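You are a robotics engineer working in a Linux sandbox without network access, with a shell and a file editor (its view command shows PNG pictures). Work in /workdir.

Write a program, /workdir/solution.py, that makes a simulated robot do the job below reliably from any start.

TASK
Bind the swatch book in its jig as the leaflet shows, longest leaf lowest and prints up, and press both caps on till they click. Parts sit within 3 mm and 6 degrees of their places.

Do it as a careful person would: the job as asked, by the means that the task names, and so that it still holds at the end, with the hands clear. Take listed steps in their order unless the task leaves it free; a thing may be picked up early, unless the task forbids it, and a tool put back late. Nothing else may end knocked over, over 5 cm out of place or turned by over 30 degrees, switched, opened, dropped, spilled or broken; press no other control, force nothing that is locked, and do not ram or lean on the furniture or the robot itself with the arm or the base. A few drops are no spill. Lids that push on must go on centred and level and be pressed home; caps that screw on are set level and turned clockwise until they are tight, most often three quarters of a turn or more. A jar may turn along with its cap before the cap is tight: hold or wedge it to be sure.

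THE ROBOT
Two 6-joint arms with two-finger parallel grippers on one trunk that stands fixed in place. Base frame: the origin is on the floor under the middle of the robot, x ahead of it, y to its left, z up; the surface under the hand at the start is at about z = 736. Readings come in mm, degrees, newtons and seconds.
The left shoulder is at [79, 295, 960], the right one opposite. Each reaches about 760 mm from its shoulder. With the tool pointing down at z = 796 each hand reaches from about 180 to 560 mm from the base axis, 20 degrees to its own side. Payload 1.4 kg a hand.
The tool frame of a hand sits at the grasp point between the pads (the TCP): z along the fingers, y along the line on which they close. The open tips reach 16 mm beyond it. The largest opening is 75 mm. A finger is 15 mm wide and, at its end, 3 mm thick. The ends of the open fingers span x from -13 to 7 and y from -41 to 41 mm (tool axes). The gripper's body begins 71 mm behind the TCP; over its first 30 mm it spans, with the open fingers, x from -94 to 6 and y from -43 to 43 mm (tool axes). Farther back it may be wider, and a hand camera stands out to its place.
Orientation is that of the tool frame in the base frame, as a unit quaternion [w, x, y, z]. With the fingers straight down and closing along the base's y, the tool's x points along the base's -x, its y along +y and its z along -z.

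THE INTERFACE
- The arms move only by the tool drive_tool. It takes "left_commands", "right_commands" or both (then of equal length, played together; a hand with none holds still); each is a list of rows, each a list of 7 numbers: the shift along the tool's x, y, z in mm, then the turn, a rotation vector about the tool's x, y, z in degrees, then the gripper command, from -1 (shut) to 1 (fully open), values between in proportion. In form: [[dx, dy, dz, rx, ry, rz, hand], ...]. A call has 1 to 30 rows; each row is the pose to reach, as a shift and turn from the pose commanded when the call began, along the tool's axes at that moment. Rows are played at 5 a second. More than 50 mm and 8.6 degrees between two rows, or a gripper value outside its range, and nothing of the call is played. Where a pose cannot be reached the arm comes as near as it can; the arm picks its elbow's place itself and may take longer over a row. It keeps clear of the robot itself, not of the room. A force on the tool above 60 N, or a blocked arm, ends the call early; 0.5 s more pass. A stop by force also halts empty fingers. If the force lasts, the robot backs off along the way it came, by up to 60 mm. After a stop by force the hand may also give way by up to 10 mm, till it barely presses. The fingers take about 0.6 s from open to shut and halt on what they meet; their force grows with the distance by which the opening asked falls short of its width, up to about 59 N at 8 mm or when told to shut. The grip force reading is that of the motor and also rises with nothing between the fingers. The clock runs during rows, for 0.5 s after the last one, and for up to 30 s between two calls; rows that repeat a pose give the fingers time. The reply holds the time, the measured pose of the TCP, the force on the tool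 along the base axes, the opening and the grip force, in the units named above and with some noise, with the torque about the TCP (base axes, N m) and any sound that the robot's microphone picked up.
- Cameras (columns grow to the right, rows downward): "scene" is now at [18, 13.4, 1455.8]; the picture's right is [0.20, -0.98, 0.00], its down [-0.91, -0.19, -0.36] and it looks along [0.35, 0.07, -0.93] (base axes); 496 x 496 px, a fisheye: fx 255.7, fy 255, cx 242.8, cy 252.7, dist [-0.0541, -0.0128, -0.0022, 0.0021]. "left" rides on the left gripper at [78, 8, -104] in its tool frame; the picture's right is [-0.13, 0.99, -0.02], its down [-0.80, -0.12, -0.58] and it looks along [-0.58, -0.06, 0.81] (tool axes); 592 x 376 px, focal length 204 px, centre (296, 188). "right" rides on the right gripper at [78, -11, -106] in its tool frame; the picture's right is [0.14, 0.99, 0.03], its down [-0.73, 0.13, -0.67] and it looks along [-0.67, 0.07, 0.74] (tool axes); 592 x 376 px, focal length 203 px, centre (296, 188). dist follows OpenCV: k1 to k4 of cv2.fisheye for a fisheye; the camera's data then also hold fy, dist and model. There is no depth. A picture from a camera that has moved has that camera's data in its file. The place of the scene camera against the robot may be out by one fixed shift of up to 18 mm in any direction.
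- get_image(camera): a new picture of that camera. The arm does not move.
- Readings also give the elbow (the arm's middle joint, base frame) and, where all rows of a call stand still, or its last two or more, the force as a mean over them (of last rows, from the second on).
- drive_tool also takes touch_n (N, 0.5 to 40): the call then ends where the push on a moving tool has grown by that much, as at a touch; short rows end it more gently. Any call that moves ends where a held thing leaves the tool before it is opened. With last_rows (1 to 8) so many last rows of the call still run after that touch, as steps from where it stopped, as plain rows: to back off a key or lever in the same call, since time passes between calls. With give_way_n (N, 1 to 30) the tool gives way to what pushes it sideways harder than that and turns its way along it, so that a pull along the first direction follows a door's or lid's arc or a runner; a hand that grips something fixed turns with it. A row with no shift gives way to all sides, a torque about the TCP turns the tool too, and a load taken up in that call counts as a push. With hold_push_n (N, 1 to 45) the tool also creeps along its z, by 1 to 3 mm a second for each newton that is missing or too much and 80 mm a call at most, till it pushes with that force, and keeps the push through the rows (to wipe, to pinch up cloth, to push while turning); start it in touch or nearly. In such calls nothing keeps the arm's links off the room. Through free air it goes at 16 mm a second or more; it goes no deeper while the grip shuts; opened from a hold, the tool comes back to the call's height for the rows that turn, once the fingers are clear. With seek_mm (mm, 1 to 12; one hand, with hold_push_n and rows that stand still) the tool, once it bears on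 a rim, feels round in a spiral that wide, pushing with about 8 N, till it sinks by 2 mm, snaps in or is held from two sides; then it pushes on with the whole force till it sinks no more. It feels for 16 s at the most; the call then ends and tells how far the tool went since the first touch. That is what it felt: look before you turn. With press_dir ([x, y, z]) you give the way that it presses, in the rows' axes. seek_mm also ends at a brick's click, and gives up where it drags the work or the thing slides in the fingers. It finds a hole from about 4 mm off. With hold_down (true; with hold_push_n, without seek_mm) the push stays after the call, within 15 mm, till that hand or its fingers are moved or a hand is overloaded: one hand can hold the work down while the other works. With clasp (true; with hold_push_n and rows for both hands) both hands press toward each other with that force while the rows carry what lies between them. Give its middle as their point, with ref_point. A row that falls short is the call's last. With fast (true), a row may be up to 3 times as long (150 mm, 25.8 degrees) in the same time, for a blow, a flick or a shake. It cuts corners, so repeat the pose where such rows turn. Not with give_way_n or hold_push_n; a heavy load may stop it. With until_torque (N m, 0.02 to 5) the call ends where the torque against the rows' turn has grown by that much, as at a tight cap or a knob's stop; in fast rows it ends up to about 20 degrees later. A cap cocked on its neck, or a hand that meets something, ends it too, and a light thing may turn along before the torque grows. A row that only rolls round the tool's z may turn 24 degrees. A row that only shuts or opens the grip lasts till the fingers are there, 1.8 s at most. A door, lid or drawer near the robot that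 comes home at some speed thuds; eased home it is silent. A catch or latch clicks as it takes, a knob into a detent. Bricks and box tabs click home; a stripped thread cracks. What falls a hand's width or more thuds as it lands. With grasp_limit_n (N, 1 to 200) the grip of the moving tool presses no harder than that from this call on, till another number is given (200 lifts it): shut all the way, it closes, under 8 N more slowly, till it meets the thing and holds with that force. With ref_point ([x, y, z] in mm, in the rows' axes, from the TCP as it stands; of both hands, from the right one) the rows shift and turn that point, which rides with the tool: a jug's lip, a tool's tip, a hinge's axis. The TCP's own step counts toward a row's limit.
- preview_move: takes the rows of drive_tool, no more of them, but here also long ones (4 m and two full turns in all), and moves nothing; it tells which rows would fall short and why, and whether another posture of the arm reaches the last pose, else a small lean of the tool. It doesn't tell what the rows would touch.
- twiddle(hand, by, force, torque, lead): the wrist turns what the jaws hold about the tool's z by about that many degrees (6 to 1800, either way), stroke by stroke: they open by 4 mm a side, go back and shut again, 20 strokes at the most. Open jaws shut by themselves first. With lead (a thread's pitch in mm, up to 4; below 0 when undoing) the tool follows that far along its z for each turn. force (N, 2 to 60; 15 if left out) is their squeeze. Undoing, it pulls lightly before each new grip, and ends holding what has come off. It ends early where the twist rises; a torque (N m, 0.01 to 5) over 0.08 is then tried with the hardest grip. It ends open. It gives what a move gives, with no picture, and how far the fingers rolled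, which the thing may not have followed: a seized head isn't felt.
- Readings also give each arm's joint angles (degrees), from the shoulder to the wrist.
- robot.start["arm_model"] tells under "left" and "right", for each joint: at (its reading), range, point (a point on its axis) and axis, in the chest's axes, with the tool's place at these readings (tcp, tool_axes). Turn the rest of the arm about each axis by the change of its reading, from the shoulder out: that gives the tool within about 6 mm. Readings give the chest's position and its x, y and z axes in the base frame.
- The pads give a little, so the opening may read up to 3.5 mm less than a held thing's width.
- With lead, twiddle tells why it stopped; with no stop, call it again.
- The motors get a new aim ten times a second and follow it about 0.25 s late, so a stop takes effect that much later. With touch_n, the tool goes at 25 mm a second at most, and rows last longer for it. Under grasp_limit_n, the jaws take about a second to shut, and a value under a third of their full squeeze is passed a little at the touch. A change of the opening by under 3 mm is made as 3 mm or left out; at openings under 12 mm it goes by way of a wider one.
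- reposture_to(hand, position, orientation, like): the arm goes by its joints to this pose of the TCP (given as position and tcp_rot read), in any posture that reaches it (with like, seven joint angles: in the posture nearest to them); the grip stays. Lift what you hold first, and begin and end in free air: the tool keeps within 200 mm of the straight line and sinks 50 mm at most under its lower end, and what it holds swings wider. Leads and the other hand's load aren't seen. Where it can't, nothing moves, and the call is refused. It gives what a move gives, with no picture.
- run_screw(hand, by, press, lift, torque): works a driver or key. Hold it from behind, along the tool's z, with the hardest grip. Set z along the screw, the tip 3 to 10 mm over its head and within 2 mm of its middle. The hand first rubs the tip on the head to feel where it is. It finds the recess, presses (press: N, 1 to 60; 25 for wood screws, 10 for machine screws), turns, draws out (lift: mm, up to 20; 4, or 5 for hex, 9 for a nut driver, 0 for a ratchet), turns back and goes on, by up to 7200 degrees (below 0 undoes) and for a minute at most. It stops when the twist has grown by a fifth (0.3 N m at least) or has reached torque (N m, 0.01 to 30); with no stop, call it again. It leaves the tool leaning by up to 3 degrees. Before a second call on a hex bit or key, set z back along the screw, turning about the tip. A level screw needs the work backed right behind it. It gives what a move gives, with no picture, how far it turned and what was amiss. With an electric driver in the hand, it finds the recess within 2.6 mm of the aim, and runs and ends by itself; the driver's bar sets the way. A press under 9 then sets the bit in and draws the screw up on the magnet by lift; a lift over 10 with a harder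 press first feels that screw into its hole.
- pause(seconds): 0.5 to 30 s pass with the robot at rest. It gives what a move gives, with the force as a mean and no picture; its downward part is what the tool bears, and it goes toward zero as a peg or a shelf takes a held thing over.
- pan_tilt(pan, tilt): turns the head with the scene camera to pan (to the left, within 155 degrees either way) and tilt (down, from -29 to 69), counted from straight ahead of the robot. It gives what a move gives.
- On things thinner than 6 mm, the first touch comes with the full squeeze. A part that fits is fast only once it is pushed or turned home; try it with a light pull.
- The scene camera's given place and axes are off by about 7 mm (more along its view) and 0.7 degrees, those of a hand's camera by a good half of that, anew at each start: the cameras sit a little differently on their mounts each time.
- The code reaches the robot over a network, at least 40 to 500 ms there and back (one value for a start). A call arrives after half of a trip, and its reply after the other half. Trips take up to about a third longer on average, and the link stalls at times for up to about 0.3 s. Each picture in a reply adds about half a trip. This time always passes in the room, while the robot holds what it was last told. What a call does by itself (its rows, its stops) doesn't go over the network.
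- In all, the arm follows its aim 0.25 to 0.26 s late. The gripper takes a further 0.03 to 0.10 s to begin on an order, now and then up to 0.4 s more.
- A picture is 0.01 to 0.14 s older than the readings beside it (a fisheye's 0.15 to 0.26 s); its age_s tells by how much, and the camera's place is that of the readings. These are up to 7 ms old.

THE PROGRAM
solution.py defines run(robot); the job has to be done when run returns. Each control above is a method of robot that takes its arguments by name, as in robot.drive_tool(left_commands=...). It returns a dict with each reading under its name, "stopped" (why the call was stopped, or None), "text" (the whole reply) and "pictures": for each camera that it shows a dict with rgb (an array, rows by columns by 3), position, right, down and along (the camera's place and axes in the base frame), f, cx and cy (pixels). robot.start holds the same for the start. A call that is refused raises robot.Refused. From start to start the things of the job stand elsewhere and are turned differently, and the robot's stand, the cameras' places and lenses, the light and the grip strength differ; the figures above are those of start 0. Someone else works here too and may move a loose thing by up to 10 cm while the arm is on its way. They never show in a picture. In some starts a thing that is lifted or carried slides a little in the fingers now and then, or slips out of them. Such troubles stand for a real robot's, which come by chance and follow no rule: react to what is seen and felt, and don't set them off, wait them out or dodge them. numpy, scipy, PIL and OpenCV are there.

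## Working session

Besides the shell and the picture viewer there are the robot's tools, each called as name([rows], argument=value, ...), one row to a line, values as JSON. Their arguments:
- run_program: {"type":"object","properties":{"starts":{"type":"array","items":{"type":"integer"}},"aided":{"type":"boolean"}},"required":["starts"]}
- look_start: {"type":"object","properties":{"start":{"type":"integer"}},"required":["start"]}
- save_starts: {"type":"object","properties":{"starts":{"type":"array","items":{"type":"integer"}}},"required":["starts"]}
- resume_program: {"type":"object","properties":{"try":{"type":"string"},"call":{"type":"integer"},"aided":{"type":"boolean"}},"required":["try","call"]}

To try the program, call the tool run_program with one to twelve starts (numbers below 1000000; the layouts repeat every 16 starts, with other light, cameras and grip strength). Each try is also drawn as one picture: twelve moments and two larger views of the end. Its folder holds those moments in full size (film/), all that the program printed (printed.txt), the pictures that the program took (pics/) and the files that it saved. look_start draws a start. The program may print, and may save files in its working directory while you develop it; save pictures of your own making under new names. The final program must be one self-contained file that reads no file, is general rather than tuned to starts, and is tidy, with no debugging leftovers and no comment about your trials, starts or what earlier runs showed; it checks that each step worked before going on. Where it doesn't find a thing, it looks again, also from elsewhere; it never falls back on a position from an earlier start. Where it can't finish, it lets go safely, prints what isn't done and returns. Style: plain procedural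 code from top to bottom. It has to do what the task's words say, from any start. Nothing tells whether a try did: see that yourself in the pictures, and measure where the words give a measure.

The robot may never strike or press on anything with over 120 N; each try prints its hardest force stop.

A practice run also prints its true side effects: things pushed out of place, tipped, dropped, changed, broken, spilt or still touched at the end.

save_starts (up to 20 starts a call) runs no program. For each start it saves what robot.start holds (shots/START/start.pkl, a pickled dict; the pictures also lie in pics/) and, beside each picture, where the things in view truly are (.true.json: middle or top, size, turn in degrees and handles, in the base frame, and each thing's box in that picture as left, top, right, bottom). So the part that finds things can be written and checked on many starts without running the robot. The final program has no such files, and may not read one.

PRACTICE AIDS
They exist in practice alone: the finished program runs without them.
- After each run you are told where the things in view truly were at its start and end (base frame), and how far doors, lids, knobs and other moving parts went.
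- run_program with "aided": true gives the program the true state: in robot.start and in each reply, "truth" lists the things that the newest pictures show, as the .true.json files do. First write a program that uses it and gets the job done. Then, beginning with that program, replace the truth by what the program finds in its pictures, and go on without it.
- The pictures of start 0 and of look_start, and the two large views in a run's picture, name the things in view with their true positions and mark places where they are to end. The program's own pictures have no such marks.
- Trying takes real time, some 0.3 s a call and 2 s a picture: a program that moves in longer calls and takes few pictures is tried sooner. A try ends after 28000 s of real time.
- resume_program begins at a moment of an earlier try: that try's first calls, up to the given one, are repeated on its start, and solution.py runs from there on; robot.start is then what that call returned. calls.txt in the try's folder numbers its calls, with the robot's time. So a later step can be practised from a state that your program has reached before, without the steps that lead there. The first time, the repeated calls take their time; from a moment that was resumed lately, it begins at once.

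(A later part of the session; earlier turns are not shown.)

```bash
cd /workdir && cat build.sh && wc -l dev/*.py && ls runs | tail -20
```

```text
#!/bin/bash
cd /workdir/dev; python3 - "$@" <<'P'
import sys
open('/workdir/solution.py','w').write('\n\n\n'.join(open(f+'.py').read().strip('\n') for f in ['kin','vis','things','move']+sys.argv[1:])+'\n')
P
python3 -m py_compile /workdir/solution.py
    14 dev/cal_err.py
    43 dev/cal_fing.py
    22 dev/cal_jig.py
    40 dev/cal_jig2.py
    38 dev/cal_jig3.py
    25 dev/cal_kin.py
   171 dev/caps.py
    17 dev/col.py
   178 dev/collect1.py
    37 dev/dbg.py
     8 dev/ed.py
    53 dev/exp2.py
    22 dev/exp3.py
    20 dev/exp4.py
    46 dev/exp_base.py
     9 dev/hist.py
    12 dev/job.py
    89 dev/kin.py
   250 dev/leaves.py
    56 dev/lib0.py
   213 dev/move.py
    26 dev/reach.py
    11 dev/rect.py
   107 dev/setup.py
     9 dev/show.py
    11 dev/t_hov.py
    19 dev/t_leaf.py
    16 dev/t_post0.py
    21 dev/t_scene.py
    12 dev/t_step.py
    10 dev/t_tip.py
    10 dev/t_title.py
    15 dev/t_title0.py
     9 dev/t_x.py
   190 dev/things.py
    20 dev/tools.py
   218 dev/vis.py
    50 dev/vis0.py
    24 dev/vt.py
  2141 total
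009_start1
010_start1
011_start12
011_start4
012_start4
013_start11
013_start13
013_start15
013_start7
014_start1
014_start10
015_start1
015_start10
016_start1
016_start10
017_start1
018_start1
018_start10
019_start1
019_start10
```

```bash
cd /workdir && cat dev/kin.py dev/vis.py
```

```text
import itertools

import cv2
import numpy as np
from scipy.optimize import least_squares
from scipy.spatial.transform import Rotation

HANDS = ("left", "right")
SIDE = {"left": 1, "right": -1}
UP = np.array([0.0, 0.0, 1.0])

# ---------------------------------------------------------------- poses (4 x 4, mm, degrees)


def pose(shift=(0, 0, 0), turn=(0, 0, 0)):
    T = np.eye(4)
    T[:3, :3] = cv2.Rodrigues(np.radians(np.array(turn, float)))[0]
    T[:3, 3] = shift
    return T


def inv(T):
    return np.linalg.inv(T)


def put(T, points):
    return np.asarray(points, float) @ T[:3, :3].T + T[:3, 3]


def turn_of(T):
    return np.degrees(Rotation.from_matrix(T[:3, :3]).as_rotvec())


def heading_of(T):
    return np.degrees(np.arctan2(T[1, 0], T[0, 0]))


def norm(v):
    return float(np.linalg.norm(v))


# ---------------------------------------------------------------- the arms' geometry


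def arm_links(model, chest):
    point, axis = np.array(model["point"]), np.array(model["axis"])
    wrist = point[5] + axis[5] * (axis[5] @ (point[4] - point[5]))
    fore = point[4] - point[3]
    return {
        "base": np.array([*point[0, :2], point[1, 2]]) + chest,
        "offset": norm((point[1] - point[0])[:2]),
        "upper": norm(point[3] - point[1]),
        "fore": norm(fore),
        "bend": model["at"][1] + model["at"][3] - np.degrees(np.arccos(fore[2] / norm(fore))),
        "wrist": norm(wrist - point[4]),
        "tool": np.array(model["tool_axes"]) @ (model["tcp"] - wrist),
    }


def forward(arm, q):
    T = pose(arm["base"], (0, 0, q[0])) @ pose((arm["offset"], 0, 0), (0, q[1], 0))
    T = T @ pose((0, 0, arm["upper"]), (0, q[2] - arm["bend"], 0))
    T = T @ pose((0, 0, arm["fore"]), (0, q[3] + arm["bend"], 0))
    T = T @ pose((0, 0, arm["wrist"]), (q[4], 0, 0)) @ pose(turn=(0, 0, q[5]))
    return T @ pose(arm["tool"])


def slopes(arm, q, carried=np.eye(4)):
    """How a pose that the tool carries shifts and turns (rows) for a degree of each joint (columns)."""
    T, *moved = (forward(arm, q + step) @ carried for step in [0, *np.eye(6) / 100])
    return 100 * np.column_stack([np.r_[(M - T)[:3, 3], turn_of(M @ inv(T))] for M in moved])


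def joints_for(arm, T, error=0):
    """Joint readings for a tool pose, and how far (about degrees) it lies inside the arm's limits."""
    w = T[:3, 3] - T[:3, :3] @ arm["tool"] - arm["base"]
    swing = np.degrees(np.arctan2(w[1], w[0]))
    M = pose(turn=(0, 0, -swing)) @ T
    pitch = np.arctan2(M[0, 2], M[2, 2]) % (2 * np.pi)
    lean, roll = np.degrees([np.arcsin(np.clip(-M[1, 2], -1, 1)), np.arctan2(M[1, 0], M[1, 1])])
    out = np.hypot(w[0], w[1]) - arm["offset"] - arm["wrist"] * np.sin(pitch)
    up = w[2] - arm["wrist"] * np.cos(pitch)
    a, b, span = arm["upper"], arm["fore"], np.hypot(out, up)
    elbow = np.arccos(np.clip((span**2 - a * a - b * b) / (2 * a * b), -1, 1))
    lift = np.arctan2(out, up) - np.arctan2(b * np.sin(elbow), a + b * np.cos(elbow))
    lift, elbow = np.degrees(lift), np.degrees(elbow) + arm["bend"]
    q = np.array([swing, lift, elbow, np.degrees(pitch) - lift - elbow, lean, roll]) - error
    room = min((a + b - span) / 3, (out - 110) / 3, 88 - abs(q[3]), 88 - abs(q[4]), 118 - abs(q[5]))
    return q, room
# ---------------------------------------------------------------- pictures

OPEN = 75.0
# Outline of a finger in the tool frame, y counted from its pad: the outer edge down to the tip, then the inner one.
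FINGER = np.array([(6, 22.5, -50), (5.75, 7.35, -13.47), (5.52, 2.6, 13.86), (5.52, 0, 13.86), (-6.73, -0.39, 12.54),
                   (-44.8, 1.72, -30)])


def camera_pose(picture):
    T = pose(picture["position"])
    T[:3, :3] = Rotation.from_matrix(np.column_stack([picture[k] for k in ("right", "down", "along")])).as_matrix()
    return T


def pixels(view, points):
    """Where points of the camera's frame lie in its picture."""
    if "dist" in view:
        r = np.hypot(points[..., 0], points[..., 1]) + 1e-9
        t = np.arctan2(r, points[..., 2])
        gain = t * (1 + sum(k * t ** (2 * i + 2) for i, k in enumerate(view["dist"]))) / r
    else:
        gain = 1 / np.maximum(points[..., 2], 1)
    centre = np.array([view["cx"], view["cy"]]) - 0.5
    return points[..., :2] * gain[..., None] * [view["f"], view.get("fy", view["f"])] + centre


def sample(image, uv, how=cv2.INTER_CUBIC):
    uv = np.clip(uv, -9, 999).astype(np.float32)
    return cv2.remap(image, uv[..., 0], uv[..., 1], how)


def ramp(value, zero, one):
    return np.clip((value - zero) / (one - zero), 0, 1)


def hide(mask, uv, margin=2):
    corners = [np.round(uv).astype(np.int32)]
    cv2.fillPoly(mask, corners, 0)
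    cv2.polylines(mask, corners, True, 0, 2 * margin)


def beside_gripper(view, mount, width):
    """1 where a hand's camera sees past its own gripper."""
    mask = np.ones(view["rgb"].shape[:2], np.float32)
    finger = np.vstack([[(6, 25, -66), (6, 25, -54)], FINGER, [(-85, 2, -75)]]) + [0, width / 2, 0]
    body = [(6, -75, -62), (6, 75, -62), (6, 75, -105), (6, -75, -105)]
    for outline in (finger, finger * [1, -1, 1], body):
        hide(mask, pixels(view, put(inv(mount), outline)))
    return mask


def plane_pixels(view, x, y, z):
    """Pixels of points of the base frame, and which of them the view shows."""
    points = put(inv(view["pose"]), np.dstack([x, y, z + 0 * x]))
    uv = pixels(view, points)
    return uv, sample(view["clear"], uv, cv2.INTER_NEAREST) * (points[..., 2] > 30)


def table_colour(view, table):
    uv, seen = plane_pixels(view, *np.meshgrid(np.arange(240, 700, 6.0), np.arange(-600, 600, 6.0)), table)
    rgb = sample(cv2.blur(view["rgb"], (3, 3)), uv)[seen > 0] + 1.0
    if len(rgb) < 200:
        rgb = view["rgb"][view["clear"] > 0] + 1.0
    pale = rgb.min(1) / rgb.max(1)
    rgb = rgb[pale >= min(0.62, np.median(pale))]
    return np.median(rgb[rgb.sum(1) >= 0.6 * np.percentile(rgb.sum(1), 90)], 0)


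def likeness(view, kind):
    """How much (0 to 1) each pixel has this kind of colour."""
    hue, sat, val = cv2.split(cv2.cvtColor(cv2.GaussianBlur(view["colour"], (0, 0), 0.6), cv2.COLOR_RGB2HSV))
    if kind in HUES:
        middle, spread, least_sat, least_val = HUES[kind]
        off = abs((hue - middle + 180) % 360 - 180)
        return (ramp(off, spread + 4, spread - 4) * ramp(sat, 0.7 * least_sat, 1.3 * least_sat)
                * ramp(val, 0.8 * least_val, 1.2 * least_val))
    if kind == "dark":
        return ramp(val, 0.62, 0.48) * ramp(sat * val, 0.17, 0.1)
    if kind == "pale":
        return ramp(val, 0.55, 0.75) * ramp(sat, 0.25, 0.15)
    if kind == "coloured":
        return 1 - likeness(view, "pale")
    grey = view["colour"].min(2)
    if kind == "clutter":
        edges = cv2.morphologyEx(cv2.GaussianBlur(grey, (0, 0), 1), cv2.MORPH_GRADIENT, np.ones((3, 3)))
        return np.maximum(ramp(edges, 0.08, 0.16), ramp(sat, 0.2, 0.3))
    patch = np.ones((5, 5) if "dist" in view else (15, 15))
    if kind == "lilac":
        blue = cv2.GaussianBlur(view["colour"][..., 2] - view["colour"][..., 1], (0, 0), 0.7)
        return ramp(cv2.morphologyEx(np.maximum(blue, -0.03), cv2.MORPH_TOPHAT, patch), 0.025, 0.1)
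    paper = cv2.morphologyEx(cv2.blur(grey, (2, 2)), cv2.MORPH_CLOSE, patch)
    return ramp(grey / (paper + 0.01), 0.95, 0.7) * ramp(paper, 0.65, 0.85)


# Hue, its spread, least saturation and least brightness, with the table taken as white.
HUES = {"purple": (266, 27, 0.22, 0.25), "teal": (183, 24, 0.22, 0.3), "red": (354, 21, 0.4, 0.4),
        "yellow": (52, 18, 0.42, 0.75), "wood": (28, 24, 0.2, 0.25)}


def soft(view, kind):
    return cv2.GaussianBlur(likeness(view, kind), (0, 0), 1)


def match(view, boxes, z, xs, ys, headings, step=2.5, count=1):
    """Best (score, pose) of a flat thing at height z. A box is: kind of colour, x from, x to, y from, y to, weight."""
    x, y = np.meshgrid(np.arange(xs[0] - 150, xs[1] + 150, step), np.arange(ys[0] - 150, ys[1] + 150, step))
    uv, seen = plane_pixels(view, x, y, z)
    maps = {kind: (sample(likeness(view, kind), uv, cv2.INTER_LINEAR) * seen + 0.3 * (1 - seen)).astype(np.float32)
            for kind in {box[0] for box in boxes}}
    middle = (min(box[1] for box in boxes) + max(box[2] for box in boxes)) / 2
    n = int(max(np.hypot(abs(box[i] - middle), box[k]) for box in boxes for i in (1, 2) for k in (3, 4)) / step) + 1
    grid = np.dstack([*np.meshgrid(*[np.arange(-n, n + 1) * step] * 2), np.zeros((2 * n + 1,) * 2)])
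    best, turn = np.full(x.shape, -9.0), np.zeros(x.shape)
    for heading in headings:
        u, v, _ = put(pose((middle, 0, 0), (0, 0, -heading)), grid).transpose(2, 0, 1)
        kernels = dict.fromkeys(maps, 0)
        for kind, x0, x1, y0, y1, weight in boxes:
            inside = ramp(np.minimum(u - x0, x1 - u), -step / 2, step / 2)
            inside = inside * ramp(np.minimum(v - y0, y1 - v), -step / 2, step / 2)
            kernels[kind] = kernels[kind] + weight * inside / inside.sum()
        score = sum(cv2.filter2D(maps[kind], -1, kernels[kind]) for kind in maps)
        turn[score > best] = heading
        best = np.maximum(best, score)
    best[(x < xs[0]) | (x > xs[1]) | (y < ys[0]) | (y > ys[1])] = -9
    best -= 1 - cv2.blur(seen.astype(np.float32), (n, n))
    found = []
    for _ in range(count):
        i = np.unravel_index(best.argmax(), best.shape)
        found.append((best[i], pose((x[i], y[i], z), (0, 0, turn[i])) @ pose((-middle, 0, 0))))
        best[np.hypot(x - x[i], y - y[i]) < 25] = -9
    return found


def box_score(view, boxes, T):
    """The score of match for one pose in the camera's frame."""
    maps, score = {kind: likeness(view, kind) for kind in {box[0] for box in boxes}}, 0
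    for kind, x0, x1, y0, y1, weight in boxes:
        x, y = np.meshgrid(np.arange(x0 + 0.5, x1, 1.5), np.arange(y0 + 0.5, y1, 1.5))
        uv = pixels(view, put(T, np.dstack([x, y, 0 * x])))
        seen = sample(view["clear"], uv, cv2.INTER_NEAREST)
        score += weight * (sample(maps[kind], uv, cv2.INTER_LINEAR) * seen).sum() / (seen.sum() + 1)
    return score


def strokes(corners, length=6.0, trim=1.5):
    """A line through the corners, cut into short strokes (n x 2 x 3)."""
    parts = []
    for a, b in zip(np.array(corners, float), np.array(corners[1:], float)):
        span = norm(b - a)
        points = a + (b - a) * np.linspace(trim, span - trim, max(1, round(span / length)) + 1)[:, None] / span
        parts.append(np.stack([points[:-1], points[1:]], 1))
    return np.concatenate(parts)


def oblong(x0, x1, half, z=0.0):
    return np.array([(x1, half, z), (x1, -half, z), (x0, -half, z), (x0, half, z), (x1, half, z)])


def ring(x, y, z, radius, count=12):
    t = np.linspace(2 * np.pi, 0, count + 1)
    return np.column_stack([x + radius * np.cos(t), y + radius * np.sin(t), z + 0 * t])


def find_edges(image, clear, ends, reach):
    """For strokes in a picture: the edge point near each, the stroke's outward normal, and the edge's contrast."""
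    along = ends[:, 1] - ends[:, 0]
    normal = along[:, ::-1] * [1, -1] / (np.linalg.norm(along, axis=1)[:, None] + 1e-9)
    offsets = np.arange(-reach - 1, reach + 1.01, 0.25)
    line = ends[:, :1] + along[:, None] * np.linspace(0.07, 0.93, 7)[:, None]
    uv = (line[:, :, None] + normal[:, None, None] * offsets[:, None]).reshape(-1, len(offsets), 2)
    profile = sample(image, uv).reshape(len(ends), 7, len(offsets), -1).mean(1)
    seen = sample(clear, uv, cv2.INTER_NEAREST).reshape(len(ends), 7, -1).min(1)
    fall = profile[:, :-6] - profile[:, 6:]
    fall = fall[..., 0] if image.ndim == 2 else np.linalg.norm(fall, axis=2)
    before, here, after, offsets = fall[:, :-2], fall[:, 1:-1], fall[:, 2:], offsets[4:-4]
    score = here * (here >= before) * (here > after) * seen[:, :-8] * seen[:, 8:] * (1 - 0.4 * (offsets / reach) ** 2)
    i = np.arange(len(ends)), score.argmax(1)
    shift = offsets[i[1]] + 0.125 * (before[i] - after[i]) / np.minimum(before[i] - 2 * here[i] + after[i], -1e-6)
    good = score[i] > 0
    return ends.mean(1) + normal * (shift * good)[:, None], normal, here[i] * good


def fit(view, outline, spread, image, reaches, start=None, clear=None, contrast=0.12):
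    """Numbers x (near 0 by spread) that lay the strokes outline(x) on edges, and which strokes found theirs."""
    x = np.zeros(len(spread)) if start is None else start
    clear = view["clear"] if clear is None else clear
    for reach in reaches:
        point, normal, strength = find_edges(image, clear, pixels(view, outline(x)), reach)
        slack = 0.1 + 0.15 * reach
        gaps, *nudged = [((pixels(view, outline(x + step)).mean(1) - point) * normal).sum(1)
                         for step in [0, *np.diag(spread) / 1000]]
        slope, step = (np.array(nudged) - gaps).T * 1000, np.zeros(len(x))
        for width in (6 * slack, 3 * slack, 1.5 * slack, 1.5 * slack):
            weight = ramp(strength, contrast / 2, 2 * contrast) / np.hypot(1, (gaps + slope @ step) / width) / slack
            pull = slope.T * weight**2
            step = -np.linalg.solve(pull @ slope + np.eye(len(x)), pull @ gaps + x / spread)
        x, gaps = x + step * spread, gaps + slope @ step
    seen = sample(clear, pixels(view, outline(x)), cv2.INTER_NEAREST).min(1) > 0
    return x, np.where(seen, (abs(gaps) < 2 * slack) & (strength > contrast), np.nan)


def rim(T, edges, depth):
    """The top edges of a slab at T in the camera's frame; where a side face shows, its lower edge instead."""
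    along = edges[:, 1] - edges[:, 0]
    to_camera = inv(T)[:3, 3] - edges[:, 0]
    shows = along[:, 0] * to_camera[:, 1] > along[:, 1] * to_camera[:, 0]
    return edges - shows[:, None, None] * depth * UP


def fit_mount(views, mount):
    """Where a hand's camera truly sits on the tool, from the outline of the open fingers in its pictures."""
    edges = np.concatenate([strokes(FINGER[:3], 8, 2), strokes(FINGER[2:4], 8, 0.4), strokes(FINGER[3:5], 4, 2),
                            strokes(FINGER[4:], 8, 3)]) + [0, OPEN / 2, 0]
    edges = np.concatenate([edges[:, ::-1], edges * [1, -1, 1]])
    darkness = -np.mean([view["colour"].mean(2) for view in views], 0)
    x, found = fit(views[0], lambda x: put(inv(pose(x[:3]) @ mount @ pose(turn=x[3:])), edges),
                   np.array([3, 2, 4, 0.3, 0.3, 0.3]), darkness, (14, 8, 4, 3, 2, 2), clear=np.ones_like(darkness))
    return pose(x[:3]) @ mount @ pose(turn=x[3:]), np.mean(found)
```

```bash
cd /workdir && cat dev/things.py
```

```text
# ---------------------------------------------------------------- what the things look like

# The leaves in binding order: length, colour of the print. A leaf's frame lies on its upper face midway between the
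# holes, x toward the head. These are the measures at size 1; the size of the set is measured against the jig.
LEAVES = {"floral leaf": (215, "purple"), "striped leaf": (180, "teal"), "spotted leaf": (145, "red"),
          "zigzag leaf": (110, "yellow"), "title cover": (75, None)}
HEAD, HALF, THICK, HOLE_Y, HOLE_R = 13.0, 27.0, 3.9, 14.0, 3.5
PAIR = np.array([(0, HOLE_Y, 0), (0, -HOLE_Y, 0)])


def leaf_boxes(name, size):
    length, colour = LEAVES[name]
    tail = HEAD - length
    holes = [("ink", -3, 3, y - 3, y + 3, 0.12) for y in (-HOLE_Y, HOLE_Y)]
    if colour:
        boxes = [(colour, tail, -HEAD, -HALF, HALF, 1.2), (colour, tail, HEAD, HALF + 1, HALF + 10, -0.4),
                 (colour, tail, HEAD, -HALF - 10, -HALF - 1, -0.4), (colour, tail - 10, tail, -HALF, HALF, -0.2),
                 (colour, -HEAD, HEAD, -HALF, HALF, -0.2), ("pale", -HEAD, HEAD, -HALF, HALF, 0.1)]
    else:
        boxes = [("pale", tail, HEAD, -HALF, HALF, 0.4), ("coloured", tail + 6, HEAD - 4, 4 - HALF, HALF - 4, -1),
                 ("pale", tail, HEAD, HALF + 1, HALF + 9, -0.2), ("pale", tail, HEAD, -HALF - 9, -HALF - 1, -0.2),
                 ("lilac", tail - 1, tail + 4, -HALF, HALF, 0.5), ("lilac", tail - 14, tail - 4, -HALF, HALF, -0.5),
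                 ("lilac", tail + 6, -19, -14, -6, 0.6), ("lilac", tail + 6, HEAD, -3, HALF, -1),
                 ("ink", tail + 6, -19, -13, -7, 0.3), ("ink", tail + 6, -19, 2, 7, 0.2),
                 ("ink", tail + 8, -8, 11, 23, -0.4), ("ink", -11, 10, -8, 8, -0.3)]
    return [(kind, *(size * v for v in box), weight) for kind, *box, weight in boxes + holes]


def hole_strokes(size):
    return size * np.concatenate([strokes(ring(0, y, 0, HOLE_R)[::-1], trim=0) for y in (HOLE_Y, -HOLE_Y)])


def leaf_strokes(name, size):
    """The edges on a leaf's upper face; the rims of the holes come last."""
    length, colour = LEAVES[name]
    line = -HEAD if colour else HEAD - length + 2.7
    lines = [oblong(HEAD - length, HEAD, HALF), [(line, HALF, 0), (line, -HALF, 0)]]
    return np.concatenate([size * strokes(corners, 10) for corners in lines] + [hole_strokes(size)])


def fit_pose(view, T, edges, spread, image, reaches, start=None, **options):
    """Refine a thing's pose in the camera's frame. T is what is expected, give or take spread (mm and degrees)."""
    step = np.eye(4) if start is None else inv(T) @ start
    x, found = fit(view, lambda x: put(T @ pose(x[:3], x[3:]), edges), np.array(spread, float), image, reaches,
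                   np.r_[step[:3, 3], turn_of(step)], **options)
    return T @ pose(x[:3], x[3:]), found


def share(found, least=10):
    return np.nansum(found) / max(least, np.isfinite(found).sum())


def onto_spots(view, T, image, centres, radii, reach, step=1.0):
    """T (camera's frame) slid in its plane to where round spots are darker than all about them, and by how much."""
    shifts = np.array([(x, y, 0) for x, y in itertools.product(*[np.arange(-r, r + step / 2, step) for r in reach])])
    depths = []
    for centre in centres:
        points = np.vstack([ring(*centre, radii[0], 5)] + [ring(*centre, radius) for radius in radii[1:]])
        uv = pixels(view, put(T, shifts[:, None] + points))
        values = np.where(sample(view["clear"], uv, cv2.INTER_NEAREST), sample(image, uv), np.nan)
        depths.append(np.fmax(np.sort(values[:, 6:], 1)[:, 1:4].mean(1) - values[:, :5].mean(1), 0))
    score = np.min(depths, 0) + 0.3 * np.max(depths, 0) - 0.002 * np.linalg.norm(shifts, axis=1)
    return T @ pose(shifts[score.argmax()]), score.max()


def fit_leaf(view, name, size, guess, reach, tilts=(0,)):
    """Pose of a leaf in the camera's frame, and how well (0 to 1) its outline, holes and print fit."""
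    grey, edges, holes = view["colour"].min(2), leaf_strokes(name, size), hole_strokes(size)
    guess = onto_spots(view, guess, cv2.GaussianBlur(grey, (0, 0), 1), size * PAIR, (2.2, 6.5, 9), (reach, reach / 2))[0]
    fits = []
    for roll, pitch in itertools.product(tilts, tilts):
        T = guess @ pose(turn=(roll, pitch, 0))
        if reach:
            T = fit_pose(view, T, holes, (3, 3, 6, 0.1, 0.1, 3), grey, (4, 2), contrast=0.08)[0]
        T, found = fit_pose(view, T, edges, (3, 3, 5, 1, 1, 2), view["colour"], (4, 2.5, 1.5), contrast=0.08)
        fits.append((T, 0.6 * share(found[:-24], 15) + 0.4 * share(found[-24:], 24) - np.hypot(roll, pitch) / 400))
        if fits[-1][1] > 0.92:
            break
    T, quality = max(fits, key=lambda fit: fit[1])
    view["print"] = box_score(view, leaf_boxes(name, size), T)  #D
    return T, min(quality, 0.3 + box_score(view, leaf_boxes(name, size), T))


def spot_leaf(view, name, size, near, radius):
    """Pose (base frame) and fit of a leaf whose middle lies within radius of a place, as a hand's camera sees it."""
    x, y, z = near
    T = match(view, leaf_boxes(name, size), z, (x - radius, x + radius), (y - radius, y + radius),
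              range(0, 360, 4), 2.0)[0][1]
    length, colour = LEAVES[name]
    about = pose((-size * (length if colour else length - 2 * HEAD), 0, 0), (0, 0, 180))
    for tilts in (0,), (0, 7, -7, 15, -15, 25, -25):
        fits = [fit_leaf(view, name, size, inv(view["pose"]) @ guess, 16, tilts) for guess in (T, T @ about)]
        seen, quality = max(fits, key=lambda fit: fit[1])
        if quality > 0.88:
            break
    return view["pose"] @ seen, quality


# The jig's frame lies in the middle of its board's upper face, x toward the posts.
BOARD_X, BOARD_Y, BOARD_THICK, SCREW = 133.4, 45.5, 6.0, (126.5, 29.85, 0.5)
JIG_BOXES = [("dark", -105, 105, -27, 27, 1), ("dark", -138, 138, -46, 46, -0.7), ("wood", -138, 138, 33, 46, 0.5),
             ("wood", -138, 138, -46, -33, 0.5), ("wood", 122, 138, -46, 46, 0.25), ("wood", -138, -122, -46, 46, 0.25)]


def fit_jig(view, guess, spread, reaches):
    """Pose of the jig in the camera's frame, from its board's outline and screws, and how well it fits."""
    edges, wood = rim(guess, strokes(oblong(-BOARD_X, BOARD_X, BOARD_Y), 8, 3), BOARD_THICK), soft(view, "wood")
    T = fit_pose(view, guess, edges, spread, wood, reaches)[0]
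    screws = [screw for screw in oblong(-SCREW[0], *SCREW)[:4] if put(T, screw)[2] < 260]
    if screws:
        T = onto_spots(view, T, wood, screws, (2, 5.6), (reaches[0], 1))[0]
    edges = np.concatenate([edges] + [strokes(ring(*screw, 4), trim=0) for screw in screws])
    T, found = fit_pose(view, guess, edges, spread, view["colour"], (3, 2, 1.5), T)
    return T, share(found, 20)


# The back cover: half its length and width, its thickness; its posts' place from its middle , height and radius.
COVER_X, COVER_Y, COVER_THICK, POST_X, POST_TOP, POST_R = 112.5, 30.0, 5.0, 96.0, 34.0, 2.75
RECESS, FENCE = 1.016, 4.0  # a cover above this size lies on top of the jig's fences


def fit_cover(view):
    """Pose of the back cover in the jig's frame, and its size."""
    edges = strokes(oblong(-COVER_X, COVER_X, COVER_Y), 10, 3)
    x, found = fit(view, lambda x: put(view["jig"] @ pose((x[0], x[1], 6), (0, 0, x[2])), (1 + x[3]) * edges),
                   np.array([8, 8, 4, 0.05]), soft(view, "dark"), (14, 8, 4, 3, 2))
    return pose((x[0], x[1], 0), (0, 0, x[2])), 1 + x[3], share(found)


def fit_tips(view, size, guess, reach, height, which):
    """Pose (camera's frame) of the point midway between the posts' tips, and how well they show.

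    On the dark cover the shiny tips stand out; over paper, which lies that height below them, the darker shanks."""
    grey, centres = cv2.GaussianBlur(view["colour"].min(2), (0, 0), 0.6), size * PAIR[list(which)]
    edges = np.concatenate([strokes(ring(*centre, 1.5), trim=0) for centre in centres])
    spread = 1, 1, 0.01, 0.01, 0.01, 0.01
    if height:
        T, depth = onto_spots(view, guess, grey, centres - UP * height / 2, (2, 7.5, 9), (reach, reach), 0.5)
        shanks = np.concatenate([centre + drum(T @ pose(centre), (1.5, POST_R * size, 3.2 * size), (0, -2.5, -height))
                                 for centre in centres])
        T = fit_pose(view, T, shanks, spread, -grey, (3, 2))[0]
        T, found = fit_pose(view, T, np.concatenate([edges, shanks[:, ::-1]]), spread, grey, (1.5, 1.5), contrast=0.06)
    else:
        T, depth = onto_spots(view, guess, -grey, centres, (0.7, 2.4), (reach, reach), 0.3)
        T, found = fit_pose(view, T, edges, spread, grey, (1.5, 1.5), contrast=0.06)
    return T, share(found) * (depth > 0.08)


# A cap's frame lies in the middle of its mouth, z toward its domed top.
CAP_R, CAP_SIDE, CAP_TOP = 8.0, 12.0, 14.0
CAP_BOXES = [("purple", -7, 7, -7, 7, 1.3), ("purple", -24, 24, -24, 24, -2)]


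def drum(T, radii, heights):
    """The silhouette of a round thing that stands at T in the camera's frame."""
    points = np.concatenate([ring(0, 0, z, radius, 16)[1:] for radius, z in zip(radii, heights)])
    seen = put(T, points)
    hull = cv2.convexHull((seen[:, :2] / seen[:, 2:]).astype(np.float32), returnPoints=False)[:, 0]
    return strokes(points[[*hull, hull[0]]], 4, 0)


def fit_cap(view, size, guess, spread, reaches):
    purple = soft(view, "purple")
    shape = [size * CAP_R] * 2, (0, size * CAP_SIDE)
    T = fit_pose(view, guess, drum(guess, *shape), spread, purple, reaches)[0]
    T, found = fit_pose(view, guess, drum(T, *shape), spread, view["colour"], (2, 1.5), T)
    return T, share(found) * sample(purple, pixels(view, put(T, [[(0, 0, size * CAP_SIDE)]])))[0, 0]


def spot_cap(view, size, near, radius):
    x, y, z = near
    T = match(view, CAP_BOXES, z + 8, (x - radius, x + radius), (y - radius, y + radius), [0], 1.5)[0][1]
    seen, quality = fit_cap(view, size, inv(view["pose"]) @ T @ pose((0, 0, -8)), (9, 9, 4, 0.5, 0.5, 0.01), (6, 3))
    return view["pose"] @ seen, quality


def leaflet_outline(view, table, heading):
    """The part of the table's plane that the leaflet hides, found by its two small pictures of the bound book."""
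    x, y = np.meshgrid(np.arange(350, 950, 3.0), np.arange(-500, 500, 3.0))
    uv, _ = plane_pixels(view, x, y, table)
    near = [cv2.dilate(cv2.blur(sample(likeness(view, kind), uv), (3, 3)), np.ones((13, 13))) for kind in ("red", "teal")]
    near = np.min(near, 0)
    points = np.dstack([x, y])[near > max(0.1, near.max() / 3)]
    if not len(points):
        return None
    spread, axes = np.linalg.eigh(np.cov(points.T, bias=True))
    if spread[1] > 30**2:
        heading = np.degrees(np.arctan2(*axes[::-1, 1])) % 180
    corners = strokes([(-135, 50, 0), (270, 50, 0), (400, -500, 0), (-220, -500, 0), (-135, 50, 0)], 50, 0)[:, 0]
    return put(pose((*(points.min(0) + points.max(0)) / 2, table), (0, 0, heading)), corners)
```

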